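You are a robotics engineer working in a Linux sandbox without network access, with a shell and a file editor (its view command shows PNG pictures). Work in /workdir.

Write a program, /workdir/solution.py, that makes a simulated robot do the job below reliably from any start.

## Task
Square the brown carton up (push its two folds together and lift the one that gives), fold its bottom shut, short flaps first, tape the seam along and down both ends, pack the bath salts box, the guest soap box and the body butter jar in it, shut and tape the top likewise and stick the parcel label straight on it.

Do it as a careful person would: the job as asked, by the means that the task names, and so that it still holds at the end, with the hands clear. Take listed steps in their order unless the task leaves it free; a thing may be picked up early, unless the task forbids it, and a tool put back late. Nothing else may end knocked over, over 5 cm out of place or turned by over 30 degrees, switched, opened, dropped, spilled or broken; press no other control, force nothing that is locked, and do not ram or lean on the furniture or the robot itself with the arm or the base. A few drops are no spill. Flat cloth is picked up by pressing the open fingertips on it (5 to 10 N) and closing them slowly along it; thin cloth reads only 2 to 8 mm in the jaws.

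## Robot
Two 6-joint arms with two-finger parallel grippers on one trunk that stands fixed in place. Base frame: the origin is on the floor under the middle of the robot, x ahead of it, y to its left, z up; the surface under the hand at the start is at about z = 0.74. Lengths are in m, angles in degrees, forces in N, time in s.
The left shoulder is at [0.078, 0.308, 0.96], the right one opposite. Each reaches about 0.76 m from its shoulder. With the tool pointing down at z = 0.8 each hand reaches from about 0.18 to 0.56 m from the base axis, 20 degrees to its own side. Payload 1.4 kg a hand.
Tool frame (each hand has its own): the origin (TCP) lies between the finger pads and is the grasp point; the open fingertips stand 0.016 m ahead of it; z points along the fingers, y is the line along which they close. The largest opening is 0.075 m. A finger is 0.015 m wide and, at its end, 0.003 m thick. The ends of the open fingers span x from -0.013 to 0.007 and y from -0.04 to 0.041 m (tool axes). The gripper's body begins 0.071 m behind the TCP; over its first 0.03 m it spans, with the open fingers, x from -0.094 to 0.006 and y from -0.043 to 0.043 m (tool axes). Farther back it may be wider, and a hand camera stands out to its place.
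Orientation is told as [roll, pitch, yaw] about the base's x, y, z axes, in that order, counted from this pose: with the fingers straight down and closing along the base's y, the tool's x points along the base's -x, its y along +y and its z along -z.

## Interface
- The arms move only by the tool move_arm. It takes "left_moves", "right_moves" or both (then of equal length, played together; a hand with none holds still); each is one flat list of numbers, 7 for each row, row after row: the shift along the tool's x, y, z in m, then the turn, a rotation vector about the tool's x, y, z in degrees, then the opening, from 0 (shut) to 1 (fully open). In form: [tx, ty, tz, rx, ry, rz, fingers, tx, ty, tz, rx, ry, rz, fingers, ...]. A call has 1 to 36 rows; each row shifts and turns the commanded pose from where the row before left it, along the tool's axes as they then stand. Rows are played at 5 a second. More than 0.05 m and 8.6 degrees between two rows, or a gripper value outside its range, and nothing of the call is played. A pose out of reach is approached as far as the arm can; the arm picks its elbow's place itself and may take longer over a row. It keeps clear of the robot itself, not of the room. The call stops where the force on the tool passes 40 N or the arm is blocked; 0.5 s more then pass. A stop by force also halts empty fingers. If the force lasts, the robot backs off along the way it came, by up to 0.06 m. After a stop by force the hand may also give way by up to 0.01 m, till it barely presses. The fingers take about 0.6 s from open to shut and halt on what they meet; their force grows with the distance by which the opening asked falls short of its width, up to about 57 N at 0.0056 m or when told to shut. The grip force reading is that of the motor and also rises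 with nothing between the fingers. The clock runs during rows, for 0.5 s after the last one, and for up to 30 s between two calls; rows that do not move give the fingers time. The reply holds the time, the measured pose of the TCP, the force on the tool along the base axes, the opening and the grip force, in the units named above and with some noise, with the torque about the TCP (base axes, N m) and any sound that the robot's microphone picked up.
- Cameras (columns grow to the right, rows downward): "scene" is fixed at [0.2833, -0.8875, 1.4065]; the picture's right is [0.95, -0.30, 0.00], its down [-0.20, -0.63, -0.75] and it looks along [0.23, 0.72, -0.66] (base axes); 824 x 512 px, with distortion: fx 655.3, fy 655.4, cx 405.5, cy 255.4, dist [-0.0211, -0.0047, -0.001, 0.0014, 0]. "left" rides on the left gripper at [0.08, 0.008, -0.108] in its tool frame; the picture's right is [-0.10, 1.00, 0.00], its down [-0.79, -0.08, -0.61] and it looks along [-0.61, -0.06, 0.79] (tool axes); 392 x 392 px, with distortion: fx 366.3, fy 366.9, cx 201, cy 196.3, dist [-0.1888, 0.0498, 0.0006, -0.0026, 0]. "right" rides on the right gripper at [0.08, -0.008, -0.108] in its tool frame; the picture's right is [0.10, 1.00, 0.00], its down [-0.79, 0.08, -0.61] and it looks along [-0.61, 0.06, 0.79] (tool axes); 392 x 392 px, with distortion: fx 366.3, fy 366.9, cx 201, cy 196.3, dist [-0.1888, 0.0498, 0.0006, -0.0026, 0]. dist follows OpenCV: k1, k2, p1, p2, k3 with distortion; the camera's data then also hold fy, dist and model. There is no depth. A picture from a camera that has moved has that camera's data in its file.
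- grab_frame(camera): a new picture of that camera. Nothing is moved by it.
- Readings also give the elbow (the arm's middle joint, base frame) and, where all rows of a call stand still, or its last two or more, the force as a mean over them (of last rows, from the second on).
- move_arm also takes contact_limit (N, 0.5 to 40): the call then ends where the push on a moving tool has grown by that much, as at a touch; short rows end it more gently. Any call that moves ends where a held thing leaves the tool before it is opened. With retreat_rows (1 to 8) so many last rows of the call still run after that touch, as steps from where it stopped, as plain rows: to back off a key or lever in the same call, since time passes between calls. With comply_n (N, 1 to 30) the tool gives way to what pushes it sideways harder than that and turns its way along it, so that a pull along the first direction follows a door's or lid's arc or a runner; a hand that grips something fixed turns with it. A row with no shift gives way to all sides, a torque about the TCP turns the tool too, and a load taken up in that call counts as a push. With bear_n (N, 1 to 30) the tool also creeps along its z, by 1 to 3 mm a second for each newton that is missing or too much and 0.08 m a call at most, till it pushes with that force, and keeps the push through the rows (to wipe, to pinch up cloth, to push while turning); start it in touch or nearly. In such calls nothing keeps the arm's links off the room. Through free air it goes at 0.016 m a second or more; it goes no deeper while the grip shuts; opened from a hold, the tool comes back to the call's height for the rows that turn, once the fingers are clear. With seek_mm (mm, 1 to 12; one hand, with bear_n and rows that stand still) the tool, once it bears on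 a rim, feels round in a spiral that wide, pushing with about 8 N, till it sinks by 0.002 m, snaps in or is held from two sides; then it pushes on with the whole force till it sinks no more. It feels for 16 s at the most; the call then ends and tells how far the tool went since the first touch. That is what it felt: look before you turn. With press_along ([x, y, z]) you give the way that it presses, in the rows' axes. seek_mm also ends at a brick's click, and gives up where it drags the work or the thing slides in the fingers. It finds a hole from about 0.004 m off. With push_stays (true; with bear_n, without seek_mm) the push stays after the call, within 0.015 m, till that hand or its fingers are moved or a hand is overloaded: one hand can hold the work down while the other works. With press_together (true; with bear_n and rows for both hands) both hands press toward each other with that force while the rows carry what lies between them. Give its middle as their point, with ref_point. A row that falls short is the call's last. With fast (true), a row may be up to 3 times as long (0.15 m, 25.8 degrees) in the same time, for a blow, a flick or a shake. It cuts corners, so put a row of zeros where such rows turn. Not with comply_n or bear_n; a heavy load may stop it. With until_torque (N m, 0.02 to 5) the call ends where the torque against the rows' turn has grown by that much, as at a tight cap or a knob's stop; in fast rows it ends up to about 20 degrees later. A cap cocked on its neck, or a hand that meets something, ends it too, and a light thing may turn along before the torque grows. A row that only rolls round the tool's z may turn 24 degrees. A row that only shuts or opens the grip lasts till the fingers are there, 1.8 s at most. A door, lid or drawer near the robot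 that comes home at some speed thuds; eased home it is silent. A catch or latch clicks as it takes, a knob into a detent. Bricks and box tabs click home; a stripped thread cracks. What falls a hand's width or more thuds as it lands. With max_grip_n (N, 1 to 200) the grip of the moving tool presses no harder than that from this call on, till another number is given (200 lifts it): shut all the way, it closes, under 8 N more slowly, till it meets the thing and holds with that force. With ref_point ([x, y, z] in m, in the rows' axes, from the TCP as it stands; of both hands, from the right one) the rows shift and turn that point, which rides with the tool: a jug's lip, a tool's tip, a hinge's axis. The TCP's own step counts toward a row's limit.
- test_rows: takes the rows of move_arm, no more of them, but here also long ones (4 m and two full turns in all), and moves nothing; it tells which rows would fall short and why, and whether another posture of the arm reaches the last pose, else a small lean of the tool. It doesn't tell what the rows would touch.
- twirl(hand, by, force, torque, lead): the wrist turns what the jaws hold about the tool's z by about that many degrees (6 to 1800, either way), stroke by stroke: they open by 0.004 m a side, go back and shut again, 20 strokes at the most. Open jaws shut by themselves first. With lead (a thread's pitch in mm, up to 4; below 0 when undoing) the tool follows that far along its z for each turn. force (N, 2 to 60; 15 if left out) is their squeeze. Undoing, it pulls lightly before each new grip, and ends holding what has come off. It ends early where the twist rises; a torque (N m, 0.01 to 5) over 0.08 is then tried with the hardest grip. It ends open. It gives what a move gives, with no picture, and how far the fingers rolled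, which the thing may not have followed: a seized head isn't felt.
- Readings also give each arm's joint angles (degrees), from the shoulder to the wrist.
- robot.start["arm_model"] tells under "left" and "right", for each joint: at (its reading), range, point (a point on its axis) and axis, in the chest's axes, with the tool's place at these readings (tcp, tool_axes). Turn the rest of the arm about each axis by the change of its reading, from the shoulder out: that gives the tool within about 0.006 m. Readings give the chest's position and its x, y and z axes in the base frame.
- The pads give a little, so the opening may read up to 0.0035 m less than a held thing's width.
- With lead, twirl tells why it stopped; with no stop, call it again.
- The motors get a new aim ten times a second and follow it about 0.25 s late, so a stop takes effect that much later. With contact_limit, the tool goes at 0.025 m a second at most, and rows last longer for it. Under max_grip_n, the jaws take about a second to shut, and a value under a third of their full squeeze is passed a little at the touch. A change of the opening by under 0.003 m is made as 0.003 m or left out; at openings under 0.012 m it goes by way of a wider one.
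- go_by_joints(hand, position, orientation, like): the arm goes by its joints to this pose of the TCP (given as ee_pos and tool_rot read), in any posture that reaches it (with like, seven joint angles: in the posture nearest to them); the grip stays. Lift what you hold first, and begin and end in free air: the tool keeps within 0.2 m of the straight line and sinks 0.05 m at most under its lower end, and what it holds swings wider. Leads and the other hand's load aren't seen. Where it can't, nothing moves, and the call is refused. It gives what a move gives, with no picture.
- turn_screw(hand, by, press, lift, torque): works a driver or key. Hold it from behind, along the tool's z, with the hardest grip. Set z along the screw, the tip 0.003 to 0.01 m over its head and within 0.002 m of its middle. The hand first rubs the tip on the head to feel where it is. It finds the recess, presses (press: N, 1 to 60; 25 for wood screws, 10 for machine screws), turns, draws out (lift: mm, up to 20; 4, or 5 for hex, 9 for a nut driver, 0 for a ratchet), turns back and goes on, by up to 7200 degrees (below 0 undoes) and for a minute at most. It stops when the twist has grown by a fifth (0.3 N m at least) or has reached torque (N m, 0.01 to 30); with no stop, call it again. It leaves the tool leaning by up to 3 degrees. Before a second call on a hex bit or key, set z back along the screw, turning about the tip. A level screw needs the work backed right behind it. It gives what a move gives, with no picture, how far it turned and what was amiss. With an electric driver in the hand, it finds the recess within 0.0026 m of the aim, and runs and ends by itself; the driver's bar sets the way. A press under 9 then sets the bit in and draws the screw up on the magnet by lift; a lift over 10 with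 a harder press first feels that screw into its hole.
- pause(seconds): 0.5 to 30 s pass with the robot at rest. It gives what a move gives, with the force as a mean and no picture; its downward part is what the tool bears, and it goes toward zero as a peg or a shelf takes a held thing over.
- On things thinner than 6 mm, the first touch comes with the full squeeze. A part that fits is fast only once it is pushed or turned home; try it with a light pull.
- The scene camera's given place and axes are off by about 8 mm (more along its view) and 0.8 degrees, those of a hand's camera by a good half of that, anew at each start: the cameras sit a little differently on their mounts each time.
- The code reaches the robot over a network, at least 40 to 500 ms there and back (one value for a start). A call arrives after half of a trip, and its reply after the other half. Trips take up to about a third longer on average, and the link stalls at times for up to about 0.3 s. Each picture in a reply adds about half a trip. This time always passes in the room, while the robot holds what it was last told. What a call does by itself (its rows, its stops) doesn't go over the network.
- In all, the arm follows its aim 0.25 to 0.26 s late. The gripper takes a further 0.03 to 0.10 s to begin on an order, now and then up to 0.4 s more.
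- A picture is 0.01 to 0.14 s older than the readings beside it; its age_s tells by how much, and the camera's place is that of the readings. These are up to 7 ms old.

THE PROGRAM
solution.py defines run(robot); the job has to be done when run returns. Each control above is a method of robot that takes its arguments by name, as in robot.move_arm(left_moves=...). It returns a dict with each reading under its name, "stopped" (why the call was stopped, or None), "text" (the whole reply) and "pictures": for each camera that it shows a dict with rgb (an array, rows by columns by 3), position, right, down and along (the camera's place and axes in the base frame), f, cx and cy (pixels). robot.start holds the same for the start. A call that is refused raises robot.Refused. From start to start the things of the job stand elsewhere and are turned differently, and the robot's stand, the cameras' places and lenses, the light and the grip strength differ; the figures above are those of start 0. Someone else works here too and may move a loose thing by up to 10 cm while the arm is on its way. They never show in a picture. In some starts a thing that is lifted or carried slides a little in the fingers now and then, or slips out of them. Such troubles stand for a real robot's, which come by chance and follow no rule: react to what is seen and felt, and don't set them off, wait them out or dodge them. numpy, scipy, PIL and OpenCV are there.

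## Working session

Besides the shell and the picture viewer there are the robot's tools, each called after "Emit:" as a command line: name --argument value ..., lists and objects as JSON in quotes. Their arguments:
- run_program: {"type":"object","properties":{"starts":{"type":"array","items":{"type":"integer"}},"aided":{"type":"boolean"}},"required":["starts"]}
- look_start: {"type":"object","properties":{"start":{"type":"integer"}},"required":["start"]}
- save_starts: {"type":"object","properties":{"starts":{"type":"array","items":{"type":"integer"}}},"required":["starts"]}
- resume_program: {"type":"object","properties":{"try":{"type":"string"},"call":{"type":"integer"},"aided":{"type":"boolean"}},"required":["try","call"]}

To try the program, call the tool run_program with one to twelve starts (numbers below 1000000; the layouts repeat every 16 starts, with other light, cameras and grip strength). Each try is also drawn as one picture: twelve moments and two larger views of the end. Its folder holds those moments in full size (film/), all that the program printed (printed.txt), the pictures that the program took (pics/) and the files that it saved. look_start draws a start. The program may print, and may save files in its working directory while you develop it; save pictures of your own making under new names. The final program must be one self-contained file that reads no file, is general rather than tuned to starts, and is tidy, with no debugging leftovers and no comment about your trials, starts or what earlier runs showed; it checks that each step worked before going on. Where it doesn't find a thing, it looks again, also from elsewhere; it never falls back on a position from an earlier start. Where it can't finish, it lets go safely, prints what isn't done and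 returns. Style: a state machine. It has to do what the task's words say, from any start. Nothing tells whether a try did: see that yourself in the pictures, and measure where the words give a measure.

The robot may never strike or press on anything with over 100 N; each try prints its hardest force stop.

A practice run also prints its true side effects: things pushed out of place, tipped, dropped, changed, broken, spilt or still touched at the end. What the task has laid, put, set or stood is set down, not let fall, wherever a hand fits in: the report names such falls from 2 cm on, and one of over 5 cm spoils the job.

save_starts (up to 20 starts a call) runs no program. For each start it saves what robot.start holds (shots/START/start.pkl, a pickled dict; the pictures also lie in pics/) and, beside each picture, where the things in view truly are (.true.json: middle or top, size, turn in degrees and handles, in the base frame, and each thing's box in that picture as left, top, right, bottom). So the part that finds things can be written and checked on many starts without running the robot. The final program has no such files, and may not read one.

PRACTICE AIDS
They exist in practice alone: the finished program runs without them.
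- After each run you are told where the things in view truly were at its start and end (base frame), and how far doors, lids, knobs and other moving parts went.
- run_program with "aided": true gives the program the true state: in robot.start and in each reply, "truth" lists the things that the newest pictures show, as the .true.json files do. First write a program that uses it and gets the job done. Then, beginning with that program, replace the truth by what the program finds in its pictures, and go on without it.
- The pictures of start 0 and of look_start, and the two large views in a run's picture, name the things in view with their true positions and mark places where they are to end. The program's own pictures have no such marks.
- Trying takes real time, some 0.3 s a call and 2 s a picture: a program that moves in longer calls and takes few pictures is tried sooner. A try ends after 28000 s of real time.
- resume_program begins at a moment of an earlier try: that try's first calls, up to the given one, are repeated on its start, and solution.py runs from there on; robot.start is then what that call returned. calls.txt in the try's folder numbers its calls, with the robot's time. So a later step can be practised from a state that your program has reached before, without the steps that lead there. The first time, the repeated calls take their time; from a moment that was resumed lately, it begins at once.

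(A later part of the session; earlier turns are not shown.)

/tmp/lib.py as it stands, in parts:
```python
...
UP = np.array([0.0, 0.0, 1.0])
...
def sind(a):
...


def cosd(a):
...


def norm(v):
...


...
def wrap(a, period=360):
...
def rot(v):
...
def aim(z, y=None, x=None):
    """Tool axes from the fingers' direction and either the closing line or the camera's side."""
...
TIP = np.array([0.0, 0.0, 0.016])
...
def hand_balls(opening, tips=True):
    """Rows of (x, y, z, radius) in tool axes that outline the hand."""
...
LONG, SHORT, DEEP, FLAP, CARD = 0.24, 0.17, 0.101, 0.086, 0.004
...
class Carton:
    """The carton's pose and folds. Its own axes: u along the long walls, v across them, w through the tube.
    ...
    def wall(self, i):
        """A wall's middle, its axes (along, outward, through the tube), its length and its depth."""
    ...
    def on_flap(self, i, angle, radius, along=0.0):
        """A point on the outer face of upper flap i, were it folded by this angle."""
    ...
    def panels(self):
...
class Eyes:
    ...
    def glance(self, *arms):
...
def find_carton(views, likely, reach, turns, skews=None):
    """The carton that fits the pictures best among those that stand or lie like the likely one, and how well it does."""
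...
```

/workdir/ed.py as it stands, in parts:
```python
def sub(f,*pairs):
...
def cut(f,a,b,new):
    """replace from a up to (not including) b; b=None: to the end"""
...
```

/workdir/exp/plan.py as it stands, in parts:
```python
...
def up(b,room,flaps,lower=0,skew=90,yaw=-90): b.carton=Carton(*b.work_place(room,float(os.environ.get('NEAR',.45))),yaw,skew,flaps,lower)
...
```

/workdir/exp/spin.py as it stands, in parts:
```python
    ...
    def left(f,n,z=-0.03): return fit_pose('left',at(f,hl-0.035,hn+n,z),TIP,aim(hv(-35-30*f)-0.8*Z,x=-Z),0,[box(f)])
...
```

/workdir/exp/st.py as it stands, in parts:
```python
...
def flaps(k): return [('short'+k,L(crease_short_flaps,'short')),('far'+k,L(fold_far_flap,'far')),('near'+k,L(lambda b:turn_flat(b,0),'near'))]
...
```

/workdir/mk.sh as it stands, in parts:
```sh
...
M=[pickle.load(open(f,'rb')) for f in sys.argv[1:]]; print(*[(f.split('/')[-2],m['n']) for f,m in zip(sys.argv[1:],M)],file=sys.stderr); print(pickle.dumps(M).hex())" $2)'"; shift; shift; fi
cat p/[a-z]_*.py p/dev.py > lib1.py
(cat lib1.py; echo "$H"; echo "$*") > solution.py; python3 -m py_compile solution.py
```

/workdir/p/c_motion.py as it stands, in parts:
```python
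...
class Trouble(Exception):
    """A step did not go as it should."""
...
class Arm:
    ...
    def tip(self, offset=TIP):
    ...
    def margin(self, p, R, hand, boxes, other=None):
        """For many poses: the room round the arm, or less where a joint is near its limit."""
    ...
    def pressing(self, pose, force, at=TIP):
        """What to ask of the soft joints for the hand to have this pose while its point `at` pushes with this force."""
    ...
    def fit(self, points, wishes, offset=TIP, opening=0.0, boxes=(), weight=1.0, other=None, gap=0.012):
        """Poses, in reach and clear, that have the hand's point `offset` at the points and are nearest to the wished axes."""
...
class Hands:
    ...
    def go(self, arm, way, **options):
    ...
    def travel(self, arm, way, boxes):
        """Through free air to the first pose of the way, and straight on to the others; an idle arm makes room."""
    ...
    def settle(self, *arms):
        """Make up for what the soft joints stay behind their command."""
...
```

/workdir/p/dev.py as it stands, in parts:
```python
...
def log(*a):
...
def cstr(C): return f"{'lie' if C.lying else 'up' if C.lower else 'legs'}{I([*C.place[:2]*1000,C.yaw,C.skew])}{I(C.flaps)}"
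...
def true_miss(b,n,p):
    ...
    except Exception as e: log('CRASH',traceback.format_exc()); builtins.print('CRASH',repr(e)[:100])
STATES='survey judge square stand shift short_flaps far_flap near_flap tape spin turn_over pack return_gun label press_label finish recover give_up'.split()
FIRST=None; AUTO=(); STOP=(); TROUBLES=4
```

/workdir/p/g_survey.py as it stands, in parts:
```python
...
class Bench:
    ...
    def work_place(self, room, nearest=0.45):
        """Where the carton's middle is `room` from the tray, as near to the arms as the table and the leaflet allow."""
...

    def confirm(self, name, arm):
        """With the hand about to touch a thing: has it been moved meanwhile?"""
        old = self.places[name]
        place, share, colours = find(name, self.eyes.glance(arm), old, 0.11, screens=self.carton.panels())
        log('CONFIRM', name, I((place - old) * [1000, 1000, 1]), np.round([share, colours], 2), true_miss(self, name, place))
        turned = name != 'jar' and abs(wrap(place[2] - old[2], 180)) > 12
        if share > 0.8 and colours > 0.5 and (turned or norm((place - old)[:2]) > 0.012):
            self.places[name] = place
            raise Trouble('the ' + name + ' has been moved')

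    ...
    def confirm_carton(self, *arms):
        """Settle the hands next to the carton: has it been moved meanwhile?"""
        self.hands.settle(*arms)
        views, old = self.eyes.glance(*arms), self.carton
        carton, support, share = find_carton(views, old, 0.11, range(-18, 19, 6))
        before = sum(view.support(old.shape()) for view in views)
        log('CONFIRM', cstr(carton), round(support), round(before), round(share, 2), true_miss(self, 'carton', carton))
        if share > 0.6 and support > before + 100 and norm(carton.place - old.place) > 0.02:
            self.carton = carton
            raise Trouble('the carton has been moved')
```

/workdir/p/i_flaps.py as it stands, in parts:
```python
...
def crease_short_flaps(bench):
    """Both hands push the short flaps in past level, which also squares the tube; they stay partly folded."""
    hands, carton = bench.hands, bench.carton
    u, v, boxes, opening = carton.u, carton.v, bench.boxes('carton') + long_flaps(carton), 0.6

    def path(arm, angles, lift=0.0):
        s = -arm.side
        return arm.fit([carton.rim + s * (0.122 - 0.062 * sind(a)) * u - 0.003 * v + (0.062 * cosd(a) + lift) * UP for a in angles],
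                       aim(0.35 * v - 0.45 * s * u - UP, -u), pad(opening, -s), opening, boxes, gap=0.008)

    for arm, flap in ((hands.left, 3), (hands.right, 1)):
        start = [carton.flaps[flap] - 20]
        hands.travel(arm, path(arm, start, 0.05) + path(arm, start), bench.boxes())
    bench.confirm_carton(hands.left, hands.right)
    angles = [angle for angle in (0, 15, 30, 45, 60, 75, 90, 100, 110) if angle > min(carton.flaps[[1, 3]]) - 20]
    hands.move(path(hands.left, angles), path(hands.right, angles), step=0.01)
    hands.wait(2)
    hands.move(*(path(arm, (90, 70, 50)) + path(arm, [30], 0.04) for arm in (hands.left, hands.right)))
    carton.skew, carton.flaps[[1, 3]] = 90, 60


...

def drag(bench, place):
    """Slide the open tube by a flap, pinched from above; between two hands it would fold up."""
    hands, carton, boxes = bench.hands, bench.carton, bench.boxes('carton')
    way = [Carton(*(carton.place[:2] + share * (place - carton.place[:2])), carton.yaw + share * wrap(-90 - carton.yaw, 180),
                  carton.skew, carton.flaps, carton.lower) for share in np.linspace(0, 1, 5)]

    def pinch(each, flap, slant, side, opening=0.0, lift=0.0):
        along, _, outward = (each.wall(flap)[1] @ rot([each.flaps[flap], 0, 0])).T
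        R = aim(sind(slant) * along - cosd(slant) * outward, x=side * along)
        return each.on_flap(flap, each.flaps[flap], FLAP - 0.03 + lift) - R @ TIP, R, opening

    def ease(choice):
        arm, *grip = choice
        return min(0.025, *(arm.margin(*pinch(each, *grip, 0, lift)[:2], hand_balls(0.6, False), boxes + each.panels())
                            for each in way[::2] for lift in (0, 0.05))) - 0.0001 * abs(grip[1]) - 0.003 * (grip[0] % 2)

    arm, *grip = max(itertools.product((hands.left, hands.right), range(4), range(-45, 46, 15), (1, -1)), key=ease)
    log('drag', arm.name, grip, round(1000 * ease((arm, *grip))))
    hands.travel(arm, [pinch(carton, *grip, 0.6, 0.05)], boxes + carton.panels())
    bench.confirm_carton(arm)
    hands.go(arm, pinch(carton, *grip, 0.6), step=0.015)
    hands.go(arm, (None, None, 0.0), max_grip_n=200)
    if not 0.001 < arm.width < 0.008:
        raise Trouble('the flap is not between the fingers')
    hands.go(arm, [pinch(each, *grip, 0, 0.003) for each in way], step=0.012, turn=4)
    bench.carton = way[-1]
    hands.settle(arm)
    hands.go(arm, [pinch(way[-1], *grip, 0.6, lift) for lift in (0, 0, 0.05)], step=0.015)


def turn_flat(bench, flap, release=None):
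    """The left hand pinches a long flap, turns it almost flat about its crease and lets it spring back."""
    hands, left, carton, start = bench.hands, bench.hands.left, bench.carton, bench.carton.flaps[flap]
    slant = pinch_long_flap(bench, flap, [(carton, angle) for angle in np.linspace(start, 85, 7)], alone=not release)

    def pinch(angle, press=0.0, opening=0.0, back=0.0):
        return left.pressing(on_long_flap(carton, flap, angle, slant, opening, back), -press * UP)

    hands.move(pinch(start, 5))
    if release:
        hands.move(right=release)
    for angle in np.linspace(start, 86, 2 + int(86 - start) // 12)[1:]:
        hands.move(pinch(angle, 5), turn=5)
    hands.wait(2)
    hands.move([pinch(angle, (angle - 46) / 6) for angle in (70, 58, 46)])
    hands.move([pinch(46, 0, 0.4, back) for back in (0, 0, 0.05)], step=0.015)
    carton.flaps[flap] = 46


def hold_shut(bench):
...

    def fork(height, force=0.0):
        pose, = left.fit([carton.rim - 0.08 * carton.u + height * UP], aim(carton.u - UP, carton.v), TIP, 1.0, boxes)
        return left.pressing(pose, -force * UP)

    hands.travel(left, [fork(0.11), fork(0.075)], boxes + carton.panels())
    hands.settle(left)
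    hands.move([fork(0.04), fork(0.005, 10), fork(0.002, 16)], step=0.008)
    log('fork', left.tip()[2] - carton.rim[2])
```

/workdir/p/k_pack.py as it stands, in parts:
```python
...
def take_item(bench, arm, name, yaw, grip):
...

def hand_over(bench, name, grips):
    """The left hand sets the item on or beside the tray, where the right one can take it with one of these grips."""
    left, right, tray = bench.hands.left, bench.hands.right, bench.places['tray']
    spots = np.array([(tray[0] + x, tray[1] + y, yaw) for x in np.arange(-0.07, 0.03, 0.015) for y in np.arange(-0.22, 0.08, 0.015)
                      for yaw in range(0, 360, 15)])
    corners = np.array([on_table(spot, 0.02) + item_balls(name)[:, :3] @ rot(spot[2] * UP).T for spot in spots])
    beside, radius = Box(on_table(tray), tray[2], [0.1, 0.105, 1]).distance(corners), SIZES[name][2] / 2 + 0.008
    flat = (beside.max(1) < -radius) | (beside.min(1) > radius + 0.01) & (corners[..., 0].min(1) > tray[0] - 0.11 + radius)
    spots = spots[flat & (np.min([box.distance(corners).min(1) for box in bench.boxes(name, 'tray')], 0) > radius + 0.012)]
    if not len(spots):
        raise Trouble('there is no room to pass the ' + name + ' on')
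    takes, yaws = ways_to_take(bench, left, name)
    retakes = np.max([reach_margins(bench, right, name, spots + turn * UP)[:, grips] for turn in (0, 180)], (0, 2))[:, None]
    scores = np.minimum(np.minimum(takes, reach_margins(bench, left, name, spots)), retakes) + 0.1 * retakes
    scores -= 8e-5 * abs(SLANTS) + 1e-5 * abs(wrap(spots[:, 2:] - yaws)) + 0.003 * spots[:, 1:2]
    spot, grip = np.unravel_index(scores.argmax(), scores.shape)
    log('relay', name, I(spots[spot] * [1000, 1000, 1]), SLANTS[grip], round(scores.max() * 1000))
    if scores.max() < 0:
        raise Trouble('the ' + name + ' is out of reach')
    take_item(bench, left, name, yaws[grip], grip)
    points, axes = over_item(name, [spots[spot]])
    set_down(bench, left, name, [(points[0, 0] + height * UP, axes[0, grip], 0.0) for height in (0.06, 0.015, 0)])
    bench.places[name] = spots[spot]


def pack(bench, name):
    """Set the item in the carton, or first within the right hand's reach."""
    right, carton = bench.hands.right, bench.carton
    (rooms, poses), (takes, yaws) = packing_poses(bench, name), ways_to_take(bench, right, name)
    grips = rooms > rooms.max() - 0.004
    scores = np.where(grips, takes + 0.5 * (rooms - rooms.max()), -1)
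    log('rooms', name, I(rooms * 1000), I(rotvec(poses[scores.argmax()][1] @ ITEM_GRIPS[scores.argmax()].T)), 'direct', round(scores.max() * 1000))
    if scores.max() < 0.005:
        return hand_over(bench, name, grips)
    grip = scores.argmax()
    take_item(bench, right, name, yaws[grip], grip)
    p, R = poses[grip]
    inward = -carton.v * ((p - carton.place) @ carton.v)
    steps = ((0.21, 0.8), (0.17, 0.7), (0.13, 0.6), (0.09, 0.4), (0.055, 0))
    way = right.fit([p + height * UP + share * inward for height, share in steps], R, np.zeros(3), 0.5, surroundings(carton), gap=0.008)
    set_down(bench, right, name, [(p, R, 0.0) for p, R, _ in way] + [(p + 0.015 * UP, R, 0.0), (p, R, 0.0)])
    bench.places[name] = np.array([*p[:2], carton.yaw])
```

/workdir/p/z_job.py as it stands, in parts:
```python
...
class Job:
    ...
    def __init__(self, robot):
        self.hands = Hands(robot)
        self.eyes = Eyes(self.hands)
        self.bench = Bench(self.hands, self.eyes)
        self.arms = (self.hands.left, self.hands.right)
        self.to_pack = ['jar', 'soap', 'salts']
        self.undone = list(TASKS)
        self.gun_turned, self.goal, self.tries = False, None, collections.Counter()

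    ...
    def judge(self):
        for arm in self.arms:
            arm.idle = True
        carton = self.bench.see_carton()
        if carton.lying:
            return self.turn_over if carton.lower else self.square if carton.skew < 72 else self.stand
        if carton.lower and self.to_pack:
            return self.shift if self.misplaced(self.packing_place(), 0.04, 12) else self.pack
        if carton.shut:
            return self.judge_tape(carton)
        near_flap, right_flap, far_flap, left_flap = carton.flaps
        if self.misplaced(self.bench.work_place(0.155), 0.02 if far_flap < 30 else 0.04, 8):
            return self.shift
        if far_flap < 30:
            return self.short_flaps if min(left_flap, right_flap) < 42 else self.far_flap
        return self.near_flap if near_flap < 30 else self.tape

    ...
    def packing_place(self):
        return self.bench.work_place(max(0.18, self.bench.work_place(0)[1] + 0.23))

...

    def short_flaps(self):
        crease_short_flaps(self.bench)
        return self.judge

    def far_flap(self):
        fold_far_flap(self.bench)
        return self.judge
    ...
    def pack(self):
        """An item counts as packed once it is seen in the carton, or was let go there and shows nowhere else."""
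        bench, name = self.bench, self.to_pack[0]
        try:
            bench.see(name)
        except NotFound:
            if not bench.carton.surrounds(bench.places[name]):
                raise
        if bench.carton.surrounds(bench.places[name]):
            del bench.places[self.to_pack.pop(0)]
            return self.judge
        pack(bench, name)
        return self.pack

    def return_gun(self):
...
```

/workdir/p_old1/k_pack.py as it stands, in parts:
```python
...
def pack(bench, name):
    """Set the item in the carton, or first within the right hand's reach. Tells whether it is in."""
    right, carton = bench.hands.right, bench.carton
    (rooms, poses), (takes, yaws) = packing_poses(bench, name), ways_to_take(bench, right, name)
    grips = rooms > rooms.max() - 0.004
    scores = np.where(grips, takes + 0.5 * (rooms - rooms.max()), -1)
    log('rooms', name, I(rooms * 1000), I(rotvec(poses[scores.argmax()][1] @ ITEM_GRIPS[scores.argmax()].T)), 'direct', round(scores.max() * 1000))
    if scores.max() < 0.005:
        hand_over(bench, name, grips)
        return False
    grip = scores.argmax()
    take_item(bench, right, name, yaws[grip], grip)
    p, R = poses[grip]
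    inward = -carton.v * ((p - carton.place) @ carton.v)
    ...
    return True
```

```bash
cd /workdir && cat > /tmp/e.py <<'EOF'
from ed import *
cut('p/i_flaps.py',"def drag(bench, place):","def turn_flat(",'''def lead(bench, way, dislikes, lift=0.0, press=0.0):
    """Pinch a flap from above and take it along as it is in the cartons of the way; flaps are the likelier the less disliked."""
    hands, carton, boxes = bench.hands, bench.carton, bench.boxes('carton')

    def pinch(each, flap, slant, side, opening=0.0, back=0.0):
        along, _, outward = (each.wall(flap)[1] @ rot([each.flaps[flap], 0, 0])).T
        R = aim(sind(slant) * along - cosd(slant) * outward, x=side * along)
        return each.on_flap(flap, each.flaps[flap], FLAP - 0.03 + back) - R @ TIP, R, opening

    def ease(choice):
        arm, flap, slant, side = choice
        return min(0.025, *(arm.margin(*pinch(each, flap, slant, side, 0, back)[:2], hand_balls(0.6, False), boxes + each.panels())
                            for each in way[::2] for back in (0, 0.05))) - 0.0001 * abs(slant) - dislikes[flap]

    arm, *grip = max(itertools.product((hands.left, hands.right), dislikes, range(-45, 46, 15), (1, -1)), key=ease)
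    log('lead', arm.name, grip, round(1000 * ease((arm, *grip))))
    hands.travel(arm, [pinch(carton, *grip, 0.6, 0.05)], boxes + carton.panels())
    bench.confirm_carton(arm)
    hands.go(arm, pinch(carton, *grip, 0.6), step=0.015)
    hands.go(arm, (None, None, 0.0), max_grip_n=200)
    if not 0.001 < arm.width < 0.008:
        raise Trouble('the flap is not between the fingers')
    hands.go(arm, [arm.pressing(pinch(each, *grip, 0, lift), -press * UP) for each in way], step=0.012, turn=4)
    hands.go(arm, pinch(way[-1], *grip))
    bench.carton = way[-1]
    hands.settle(arm)
    hands.go(arm, [pinch(way[-1], *grip, 0.6, back) for back in (0, 0, 0.05)], step=0.015)


def drag(bench, place):
    """Slide the open tube by the flap that faces its way; between two hands, or pulled along a wall, it would fold up."""
    carton = bench.carton
    move, turn = np.append(place - carton.place[:2], 0), wrap(-90 - carton.yaw, 180)
    way = [Carton(*(carton.place + share * move)[:2], carton.yaw + share * turn, carton.skew, carton.flaps, carton.lower)
           for share in np.linspace(0, 1, 5)]
    lead(bench, way, {flap: 0.003 * (flap % 2) + 0.1 * abs(move @ carton.wall(flap)[1][:, 0]) for flap in range(4)}, lift=0.006)


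def spread(bench, flap):
    """Bend a long flap outward, as the short ones jam on it if it leans in at all."""
    carton = bench.carton
    way = [Carton(*carton.place[:2], carton.yaw, carton.skew, np.where(np.arange(4) == flap, angle, carton.flaps), carton.lower)
           for angle in (carton.flaps[flap], -12, -23, -23, -5)]
    lead(bench, way, {flap: 0}, press=6)


''')
sub('p/i_flaps.py',"""    angles = [angle for angle in (0, 15, 30, 45, 60, 75, 90, 100, 110) if angle > min(carton.flaps[[1, 3]]) - 20]
    hands.move(path(hands.left, angles), path(hands.right, angles), step=0.01)
""","""    for angles in ((0, 15, 30), (45, 60), (75, 90), (100, 110)):
        if angles[0] > min(carton.flaps[[1, 3]]) - 35:
            hands.move(path(hands.left, angles), path(hands.right, angles), step=0.01)
            log('lag', *(round(1000 * norm(arm.p - arm.goal[0])) for arm in (hands.left, hands.right)))
            if max(norm(arm.p - arm.goal[0]) for arm in (hands.left, hands.right)) > 0.024:
                raise Trouble('the short flaps jam')
""")
cut('p/i_flaps.py',"    def fork(height, force=0.0):",None,'''    def fork(height, force=0.0):
        between = FLAP / 2 * (sind(carton.flaps[0]) - sind(carton.flaps[2])) * (height > 0.04)
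        pose, = left.fit([carton.rim - 0.08 * carton.u + between * carton.v + height * UP], aim(carton.u - UP, carton.v), TIP, 1.0, boxes)
        return left.pressing(pose, -force * UP)

    hands.travel(left, [fork(0.12), fork(0.085)], boxes + carton.panels())
    bench.confirm_carton(left)
    hands.move([fork(0.05), fork(0.03, 2), fork(0.005, 10), fork(0.002, 16)], step=0.008)
    log('fork', left.tip()[2] - carton.rim[2])
    held, support, share = find_carton(bench.eyes.glance(left), Carton(*carton.place[:2], carton.yaw, 90, [90] * 4, carton.lower), 0.04, (-6, 0, 6))
    log('HELD', cstr(held), round(support), round(share, 2), true_miss(bench, 'carton', held), 'was', true_miss(bench, 'carton', carton)[:20])


''')
sub('p/z_job.py',"""            return self.short_flaps if min(left_flap, right_flap) < 42 else self.far_flap
""","""            if min(left_flap, right_flap) >= 42:
                return self.far_flap
            return self.spread if self.jammed or max(near_flap, far_flap) > 6 else self.short_flaps
""","""    def short_flaps(self):
        crease_short_flaps(self.bench)
        return self.judge

    def far_flap(self):
""","""    def spread(self):
        self.jammed = False
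        for flap in (2, 0):
            if self.bench.carton.flaps[flap] > -4:
                spread(self.bench, flap)
        return self.judge

    def short_flaps(self):
        self.jammed = True
        crease_short_flaps(self.bench)
        return self.judge

    def far_flap(self):
        self.jammed = False
""","        self.gun_turned, self.goal, self.tries = False, None, collections.Counter()","        self.gun_turned, self.jammed, self.goal, self.more_room = False, False, None, 0.0\n        self.tries = collections.Counter()",
"""        return self.bench.work_place(max(0.18, self.bench.work_place(0)[1] + 0.23))""","""        return self.bench.work_place(max(0.18, self.bench.work_place(0)[1] + 0.23) + self.more_room)""",
"""        pack(bench, name)
        return self.pack
""","""        if pack(bench, name):
            return self.pack
        self.more_room = min(self.more_room + 0.05, 0.1)
        return self.judge
""")
sub('p/k_pack.py','def hand_over(bench, name, grips):\n    """The left hand sets the item on or beside the tray, where the right one can take it with one of these grips."""',
'def hand_over(bench, name, grips, least):\n    """The left hand sets the item on or beside the tray, if the right one can take it there by one of the grips, with this margin."""',
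"""        raise Trouble('there is no room to pass the ' + name + ' on')
""","""        return False
""","""    if scores.max() < 0:
        raise Trouble('the ' + name + ' is out of reach')
    take_item(bench, left""","""    if scores.max() < least:
        return False
    take_item(bench, left""","""    bench.places[name] = spots[spot]
""","""    bench.places[name] = spots[spot]
    return True
""",'''    """Set the item in the carton, or first within the right hand's reach."""''','''    """Set the item in the carton, or first within the right hand's reach; False if neither can be done."""''',
"""    if scores.max() < 0.005:
        return hand_over(bench, name, grips)
""","""    if scores.max() < 0.005 and hand_over(bench, name, grips, max(0, scores.max() + 0.004)):
        return True
    if scores.max() < 0:
        return False
""","""    bench.places[name] = np.array([*p[:2], carton.yaw])
""","""    bench.places[name] = np.array([*p[:2], carton.yaw])
    return True
""")
sub('p/g_survey.py',"""        if share > 0.8 and colours > 0.5 and (turned or norm((place - old)[:2]) > 0.012):
""","""        if share > 0.8 and colours > 0.5 and (turned or norm((place - old)[:2]) > 0.012) and self.is_news(place):
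""","""norm(carton.place - old.place) > 0.02:
""","""norm(carton.place - old.place) > 0.02 and self.is_news(carton.place):
""","""    def confirm(self, name, arm):""","""    def is_news(self, place):
        \"\"\"A thing that seems again to have been moved to the same place has deceived the eye.\"\"\"
        last, self.alarm = self.alarm, place[:2]
        return norm(place[:2] - last) > 0.008

    def confirm(self, name, arm):""")
sub('p/dev.py',"shift short_flaps","shift spread short_flaps")
EOF
PYTHONPATH=. python3 /tmp/e.py; sed -n '/^class Bench/,/def boxes/p' p/g_survey.py; grep -n "drag" exp/plan.py
```

```text
class Bench:
    """Where things stand: (x, y, yaw) by name, and the carton."""

    def __init__(self, hands, eyes):
        self.hands, self.eyes = hands, eyes
        self.places, self.homes, self.carton, self.grip, self.views = {}, {}, None, None, []

    def boxes(self, *without):
47:    if name=='dragging': b.carton=Carton(*(b.work_place(.155,.38)+[[.03,.03],[-.02,-.03]][lower]),[-100,-80][lower],84)
51:lib1.dragging=lambda b:drag(b,b.work_place(.155))
```

```bash
cd /workdir && cat mk.sh && wc -l p/*.py && cat p/g_survey.py
```

```text
#!/bin/bash
# mk.sh [-m "mark1.pkl mark2.pkl"] extra files : dev build of solution.py from p/[a-z]_*.py
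cd /workdir; H="MARK=None"
if [ "$1" = -m ]; then H="MARK='$(python3 -c "
import pickle,sys
M=[pickle.load(open(f,'rb')) for f in sys.argv[1:]]; print(*[(f.split('/')[-2],m['n']) for f,m in zip(sys.argv[1:],M)],file=sys.stderr); print(pickle.dumps(M).hex())" $2)'"; shift; shift; fi
cat p/[a-z]_*.py p/dev.py > lib1.py
(cat lib1.py; echo "$H"; echo "$*") > solution.py; python3 -m py_compile solution.py
    76 p/a_geometry.py
   180 p/b_kinematics.py
   236 p/c_motion.py
   248 p/d_vision.py
   123 p/dev.py
   155 p/e_things.py
   200 p/f_eyes.py
   154 p/g_survey.py
   176 p/h_square.py
   185 p/i_flaps.py
   146 p/j_tape.py
   132 p/k_pack.py
   107 p/l_label.py
   223 p/z_job.py
  2341 total
# ---------------------------------------------------------------- the table and what stands on it

ITEMS = ('salts', 'soap', 'jar')
UNSEEN = [Box([0.55, 0, 0.76], 0, [0.35, 0.9, 0.08]), Box([0.85, -0.3, 0.85], 0, [0.24, 0.6, 0.17])]


class NotFound(Trouble):
    """No picture shows the thing."""


def on_table(place, height=0.0):
    return np.array([place[0], place[1], TABLE + height])


def plain(share, colours):
    """Whether a fit is good enough to be trusted."""
    return share + 0.5 * min(colours, 0.6) > 0.85


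class Bench:
    """Where things stand: (x, y, yaw) by name, and the carton."""

    def __init__(self, hands, eyes):
        self.hands, self.eyes = hands, eyes
        self.places, self.homes, self.carton, self.grip, self.views = {}, {}, None, None, []

    def boxes(self, *without):
        """What the arms have to keep clear of."""
        boxes = [Box(self.eyes.scene[0], 0, [0.06] * 3)]
        if not self.homes:
            return boxes + UNSEEN
        boxes += together({name: place for name, place in self.places.items() if name not in without}).solids
        boxes.append(Box(on_table(self.homes['leaflet']) + [0.3, -0.5, 0], 0, [0.27, 0.3, 0.13]))
        return boxes + ([] if 'carton' in without else [self.carton.bulk()])

    def work_place(self, room, nearest=0.45):
        """Where the carton's middle is `room` from the tray, as near to the arms as the table and the leaflet allow."""
        tray, leaflet = self.homes['tray'], self.homes['leaflet']
        y = SHAPES['tray'].placed(*tray).edges[..., 1].min() - room
        foot = leaflet[0] - (y - leaflet[1]) * math.tan(math.radians(leaflet[2]))
        return np.array([min(max(nearest, tray[0] - 0.025), foot - 0.18), y])

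    def seek(self, name, arm, centre, reach, views, step=0.012):
        """Find a thing in one of the pictures, or else in new ones from elsewhere."""
        for fresh in range(4):
            for view in views:
                place, *quality = find(name, [view], centre, reach, step)
                if plain(*quality):
                    return place
            target = on_table(centre) + fresh * 0.04 * heading(120 * fresh)
            views = self.eyes.views_round(arm, [target] * (1 + bool(fresh)), self.boxes(), distances=(0.42, 0.55), lowest=55)
        raise NotFound('the ' + name + ' was not found')

    def survey(self):
        """Find all things, and calibrate the arms and the cameras on them."""
        eyes, left, right, places = self.eyes, self.hands.left, self.hands.right, {}
        for arm in (left, right):
            self.hands.park(arm, self.boxes())
        views = eyes.glance()
        places['flat'] = self.seek('flat', right, np.array([0.45, -0.15]), 0.3, views[:1])
        across = heading(places['flat'][2])
        middle = on_table(places['flat']) + 0.085 * across
        places['tray'] = self.seek('tray', left, middle - 0.35 * across, 0.2, views[:1])
        targets = [on_table(places['tray'], 0.03) + [0.05, 0, 0], middle]
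        views += eyes.views_round(right, [targets[0]] * 4 + [targets[1]] * 6, self.boxes())
        places['gun'] = self.seek('gun', right, middle + 0.31 * across - [0.05, 0, 0], 0.22, [])
        hub = on_table(places['gun'], 0.03) + 0.09 * heading(places['gun'][2])
        views += eyes.views_round(right, [hub] * 3, self.boxes(), distances=(0.3, 0.42), lowest=55)
        views += eyes.views_round(left, [targets[0]] * 6 + [targets[1]] * 4, self.boxes())
        for arm in (left, right):
            eyes.fit_mount(arm, [view for view in views if view.arm is arm])
        eyes.calibrate(views, places, rough=True)
        aside = {'tray': places.pop('tray')}
        for name, centre, reach in (*((item, aside['tray'], 0.14) for item in ITEMS),
                                    ('label', aside['tray'] + [0.17, 0, 0], 0.18)):
            places[name], *quality = find(name, showing(views, centre)[:6], centre, reach)
            if not plain(*quality):
                places[name] = self.seek(name, left, centre, reach + 0.08, [], 0.008)
        if eyes.calibrate(views, places) < 0.6:
            raise Trouble('the pictures do not agree with each other')
        aside['tray'] = find('tray', showing(views, aside['tray'])[:6], aside['tray'], 0.02)[0]
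        behind = middle + [0.27, 0, 0]
        aside['leaflet'] = find('leaflet', views[:1] + showing(views[1:], behind, 0.3)[:5], behind, 0.2, 0.012)[0]
        self.carton = Carton(*places.pop('flat'), skew=FLAT_SKEW, lying=True)
        self.places = {**places, **aside}
        self.homes = dict(self.places)

    def see(self, name):
        """Look where a thing stands now, farther round if it is not where it was."""
        old, left, right = self.places.get(name, self.homes[name]), self.hands.left, self.hands.right
        for attempt in range(6):
            target = on_table(old, 0.03) + 0.09 * heading(old[2]) * (name == 'gun') + 0.1 * heading(90 * attempt) * (attempt > 1)
            inside = self.carton.surrounds(target)
            views = self.eyes.look(target, self.boxes(), (right,) if inside or name == 'gun' else (left, right),
                                   spread=(0.06, 0.06, 0.02), distances=(0.33, 0.5), lowest=76 if inside else 55)
            place, *quality = find(name, views, old, 0.11 + 0.03 * attempt, screens=self.carton.panels())
            log('SEE', name, I((place - old) * [1000, 1000, 1]), np.round(quality, 2), true_miss(self, name, place))
            if plain(*quality):
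                self.places[name] = place
                return place
        raise NotFound('the ' + name + ' was not found')

    def is_news(self, place):
        """A thing that seems again to have been moved to the same place has deceived the eye."""
        last, self.alarm = self.alarm, place[:2]
        return norm(place[:2] - last) > 0.008

    def confirm(self, name, arm):
        """With the hand about to touch a thing: has it been moved meanwhile?"""
        old = self.places[name]
        place, share, colours = find(name, self.eyes.glance(arm), old, 0.11, screens=self.carton.panels())
        log('CONFIRM', name, I((place - old) * [1000, 1000, 1]), np.round([share, colours], 2), true_miss(self, name, place))
        turned = name != 'jar' and abs(wrap(place[2] - old[2], 180)) > 12
        if share > 0.8 and colours > 0.5 and (turned or norm((place - old)[:2]) > 0.012) and self.is_news(place):
            self.places[name] = place
            raise Trouble('the ' + name + ' has been moved')

    def see_carton(self):
        """Look at the carton. If it is not about as expected, try the other ways in which it can stand or lie."""
        for _ in range(3):
            likely = self.carton
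            self.views = views = self.eyes.look(likely.middle + 0.05 * UP, self.boxes(), (self.hands.right, self.hands.left),
                                                distances=(0.38, 0.56))
            carton, support, share = find_carton(views, likely, 0.11, range(-24, 25, 6))
            if share < 0.6 or support < 120:
                log('DOUBT', cstr(carton), round(support), round(share, 2))
                fits = [find_carton(views, Carton(*likely.place[:2], -90, 90, flaps, lower, lying), 0.2, turns, skews)
                        for flaps, lower in likely.ways()
                        for lying, turns, skews in ((True, range(-45, 46, 9), (FLAT_SKEW, 15, 30, 45, 65, 88)),
                                                    (False, range(-60, 120, 9), [90] if lower else (60, 75, 90)))]
                carton, support, share = max([(carton, support, share), *fits], key=lambda fit: fit[1])
            log('CARTON', cstr(carton), round(support), round(share, 2), true_miss(self, 'carton', carton))
            self.carton = carton
            if share >= 0.55 and support >= 120:
                return carton
            self.carton = likely
        raise NotFound('the carton was not found')

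    def see_right_end(self):
        end = self.carton.rim + LONG / 2 * self.carton.u - 0.02 * UP
        return self.eyes.views_round(self.hands.right, [end] * 2, self.boxes(), distances=(0.25, 0.42), lowest=20, facing=self.carton.u)

    def confirm_carton(self, *arms):
        """Settle the hands next to the carton: has it been moved meanwhile?"""
        self.hands.settle(*arms)
        views, old = self.eyes.glance(*arms), self.carton
        carton, support, share = find_carton(views, old, 0.11, range(-18, 19, 6))
        before = sum(view.support(old.shape()) for view in views)
        log('CONFIRM', cstr(carton), round(support), round(before), round(share, 2), true_miss(self, 'carton', carton))
        if share > 0.6 and support > before + 100 and norm(carton.place - old.place) > 0.02 and self.is_news(carton.place):
            self.carton = carton
            raise Trouble('the carton has been moved')
```

```bash
cd /workdir && cat p/c_motion.py
```

```text
# ---------------------------------------------------------------- moving

PARKED = np.array([-15.0, 8, 85, 75, 90, 0])


class Trouble(Exception):
    """A step did not go as it should."""


class NoWay(Trouble):
    """An arm finds no way through free air."""


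class Stopped(Trouble):
    """The robot ended a move by itself."""


class Slipped(Stopped):
    """What the fingers held has become thinner or is gone."""


def axes_from_reading(angles):
    return Rotation.from_euler('xyz', angles, degrees=True).as_matrix() @ DOWN


def raised(pose, height):
    return (pose[0] + height * UP, *pose[1:])


class Arm:
    def __init__(self, side, reply):
        self.side, self.name = side, 'left' if side == LEFT else 'right'
        self.load, self.weight, self.idle, self.holds = np.zeros((0, 4)), 0.0, True, None
        self.errors, self.trim = np.zeros(ARM_ERRORS), np.zeros(6)
        self.read(reply)
        self.command, self.opening = self.reading, min(self.width / 0.075, 1.0)
        self.restart()

    def read(self, reply):
        self.reading = np.array(reply[self.name + '_ee_pos']), axes_from_reading(reply[self.name + '_tool_rot'])
        self.force, self.torque = (np.array(reply[self.name + key]) for key in ('_wrist_force', '_torque'))
        self.width = reply[self.name + '_gripper_width']
        self.joints = inverse(self.side, *self.reading)
        self.p, self.R = calibrated(self.side, self.joints, self.errors)

    def restart(self):
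        """Plan on from where the hand is."""
        self.goal, self.trim = (self.p, self.R, self.opening), np.zeros(6)

    def correct(self, errors):
        self.errors = errors
        self.p, self.R = calibrated(self.side, self.joints, errors)
        self.goal = (*calibrated(self.side, inverse(self.side, *self.command) - self.trim, errors), self.opening)

    def joints_for(self, p, R):
        """The joint readings at which the tool truly has this pose."""
        R = R @ rot(-0.4 * self.errors[-3:])
        joints = inverse(self.side, p - R @ (0.005 * self.errors[-6:-3]), R)
        return joints - self.errors[:-6] @ bending(self.side, joints)

    def command_for(self, p, R):
        joints = self.joints_for(p, R) + self.trim
        if self.weight:
            joints = joints + give(self.side, joints, self.weight * UP, self.load[0, :3])
        places, axes, _ = forward(self.side, joints.clip(JOINT_LOW, JOINT_HIGH))
        return places[0], axes[0]

    def shape(self, opening=None):
        return np.vstack([hand_balls(self.opening if opening is None else opening), self.load])

    def balls(self, pose=None):
        p, R, opening = pose or (self.p, self.R, self.opening)
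        return arm_balls(self.side, inverse(self.side, p, R), self.shape(opening))

    def tip(self, offset=TIP):
        return self.p + self.R @ offset

    def lacks(self, p, R, hand, boxes, other=None, gap=0.012):
        """By how much each joint and each part of the arm comes too near to its limit; 2 counts as a degree or 4 mm."""
        joints = inverse(self.side, p, R)
        room = clearance(self.side, joints, hand, boxes, other)
        return np.concatenate([2 * np.maximum(4 - slack(joints - 2 * self.errors[:6]), 0).ravel(),
                               500 * np.maximum(gap - room, 0).ravel()])

    def margin(self, p, R, hand, boxes, other=None):
        """For many poses: the room round the arm, or less where a joint is near its limit."""
        p, R = np.broadcast_arrays(p[..., None], R)
        joints = inverse(self.side, p[..., 0].reshape(-1, 3), R.reshape(-1, 3, 3))
        room = 0.004 * (slack(joints - 2 * self.errors[:6]).min(1) - 1.5)
        fine = room > 0
        if fine.any():
            room[fine] = np.minimum(room[fine], clearance(self.side, joints[fine], hand, boxes, other).min(1))
        return np.where(fine, room, room - 0.05).reshape(R.shape[:-2])

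    def can(self, p, R, opening, boxes):
        return self.margin(p, R, np.vstack([hand_balls(opening, tips=False), self.load]), boxes) > 0.01

    def backed(self, *shifts, boxes=(), opening=None):
        """Poses with the fingertips shifted from where they are, the hand leaning as far as its reach needs."""
        return self.fit([self.tip() + shift for shift in shifts], self.R, TIP, self.opening if opening is None else opening, boxes)

    def pressing(self, pose, force, at=TIP):
        """What to ask of the soft joints for the hand to have this pose while its point `at` pushes with this force."""
        joints = inverse(self.side, *pose[:2])
        places, axes, _ = forward(self.side, joints + give(self.side, joints, force, at))
        return places[0], axes[0], pose[2]

    def fit(self, points, wishes, offset=TIP, opening=0.0, boxes=(), weight=1.0, other=None, gap=0.012):
        """Poses, in reach and clear, that have the hand's point `offset` at the points and are nearest to the wished axes."""
        hand, poses, turn = np.vstack([hand_balls(opening, tips=False), self.load]), [], np.zeros(3)
        for point, wish in zip(points, np.broadcast_to(wishes, (len(points), 3, 3))):
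            def cost(x):
                R = wish @ rot(x)
                return np.concatenate([0.1 * x * weight, self.lacks(point - R @ offset, R, hand, boxes, other, gap)])

            turn = least_squares(cost, turn, x_scale=10, max_nfev=40, ftol=1e-3).x
            poses.append((point - wish @ rot(turn) @ offset, wish @ rot(turn), opening))
        return poses


class Hands:
    def __init__(self, robot):
        self.robot = robot
        self.left, self.right = Arm(LEFT, robot.start), Arm(RIGHT, robot.start)
        self.heard = ''

    def other(self, arm):
        return self.right if arm is self.left else self.left

    def take(self, reply):
        for arm in (self.left, self.right):
            if arm.name + '_ee_pos' in reply:
                arm.read(reply)
        self.heard += ' '.join(line for line in reply['text'].split('\n') if 'heard' in line)
        return reply

    def wait(self, seconds):
        self.take(self.robot.pause(seconds=seconds))

    def move(self, left=None, right=None, step=0.04, turn=7.5, **options):
        """Straight lines through way points (place, axes, opening); None keeps a part, and both hands keep pace."""
        ways = {arm: way if isinstance(way, list) else [way]
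                for arm, way in ((self.left, left), (self.right, right)) if way is not None}
        poses = {arm: [arm.goal] for arm in ways}
        for points in zip(*ways.values()):
            legs = []
            for arm, point in zip(ways, points):
                last = poses[arm][-1]
                p, R, opening = (old if new is None else new for old, new in zip(last, (*point, None, None)))
                legs.append((last, p - last[0], rotvec(last[1].T @ R), opening))
            count = max(1, *(math.ceil(max(norm(shift) / step, norm(spin) / turn)) for _, shift, spin, _ in legs))
            for arm, (last, shift, spin, opening) in zip(ways, legs):
                poses[arm] += [(last[0] + shift * i / count, last[1] @ rot(spin * i / count), opening)
                               for i in range(1, count + 1)]
        for first in range(1, len(poses[arm]), 30):
            self.play({arm: poses[arm][first:first + 30] for arm in ways}, options)

    def play(self, poses, options):
        moves = {}
        for arm, rows in poses.items():
            moves[arm.name + '_moves'] = flat = []
            arm.idle = False
            for p, R, opening in rows:
                (p0, R0), (p1, R1) = arm.command, arm.command_for(p, R)
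                shift, spin = R0.T @ (p1 - p0), rotvec(R0.T @ R1)
                shift, spin = shift / max(1, norm(shift) / 0.0495), spin / max(1, norm(spin) / 8.5)
                flat += [float(x) for x in (*shift, *spin, opening)]
                arm.command, arm.goal, arm.opening = (p0 + R0 @ shift, R0 @ rot(spin)), (p, R, opening), opening
        reply = self.take(self.robot.move_arm(**moves, **options))
        if reply['stopped']:
            for arm in (self.left, self.right):
                arm.command = arm.reading
                arm.restart()
            raise (Slipped if 'left the tool' in reply['stopped'] else Stopped)(reply['stopped'])
        if 'out of reach' in reply['text']:
            for arm in poses:
                arm.command = arm.reading
                arm.restart()
                with contextlib.suppress(self.robot.Refused):
                    self.robot.go_by_joints(hand=arm.name, position=list(reply[arm.name + '_ee_pos']),
                                            orientation=list(reply[arm.name + '_tool_rot']), like=list(reply[arm.name + '_joint angles']))
            raise Trouble('a pose was out of reach')

    def go(self, arm, way, **options):
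        self.move(**{arm.name: way}, **options)

    def route(self, arm, pose, boxes):
        """Way points to the pose through free air."""
        p, R, opening = pose
        joints = inverse(arm.side, *arm.goal[:2])
        knots, hit = plan_route(arm.side, joints, inverse(arm.side, p, R), arm.shape(max(opening, arm.opening)), boxes,
                                self.other(arm).balls())
        if hit > 0.008:
            raise NoWay('no clear way for the ' + arm.name + ' arm')
        places, axes, _ = forward(arm.side, np.vstack([np.linspace(a, b, 40) for a, b in zip([joints, *knots], knots)]))
        way, last = [], 0
        for i in range(1, len(places) - 1):
            if norm(places[i + 1] - places[last]) > 0.04 or (axes[i + 1] * axes[last]).sum() < 1 + 2 * cosd(7.5):
                way.append((places[i], axes[i], opening))
                last = i
        return way + [pose]

    def travel(self, arm, way, boxes):
        """Through free air to the first pose of the way, and straight on to the others; an idle arm makes room."""
        other, arm.trim = self.other(arm), np.zeros(6)
        if other.idle:
            self.park(other, boxes)
        self.go(arm, self.route(arm, way[0], boxes) + way[1:])

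    def park(self, arm, boxes):
        places, axes, _ = forward(arm.side, PARKED)
        if norm(places[0] - arm.p) > 0.04:
            arm.trim = np.zeros(6)
            self.go(arm, self.route(arm, (places[0], axes[0], arm.opening), boxes))
        arm.idle = True

    def draw_back(self, arm, height):
        """Let go and get clear after a step that failed."""
        arm.restart()
        arm.load, arm.weight = arm.load[:0], 0.0
        opening = min(arm.width / 0.075 + 0.2 * (arm.width > 0.001), 1.0)
        back = 0.02 * UP - 0.04 * arm.R[:, 2]
        with contextlib.suppress(Trouble):
            self.go(arm, [(None, None, opening)] * 3, max_grip_n=200)
        with contextlib.suppress(Trouble):
            self.go(arm, arm.backed(back, back + np.clip(height - arm.p[2], 0.05, 0.17) * UP), step=0.02)
        arm.idle = True

    def settle(self, *arms):
        """Make up for what the soft joints stay behind their command."""
        self.wait(0.5)
        for arm in arms:
            arm.trim = arm.trim + np.clip(arm.joints_for(*arm.goal[:2]) - arm.joints, -4, 4)
        self.move(**{arm.name: [arm.goal] * 2 for arm in arms})
```

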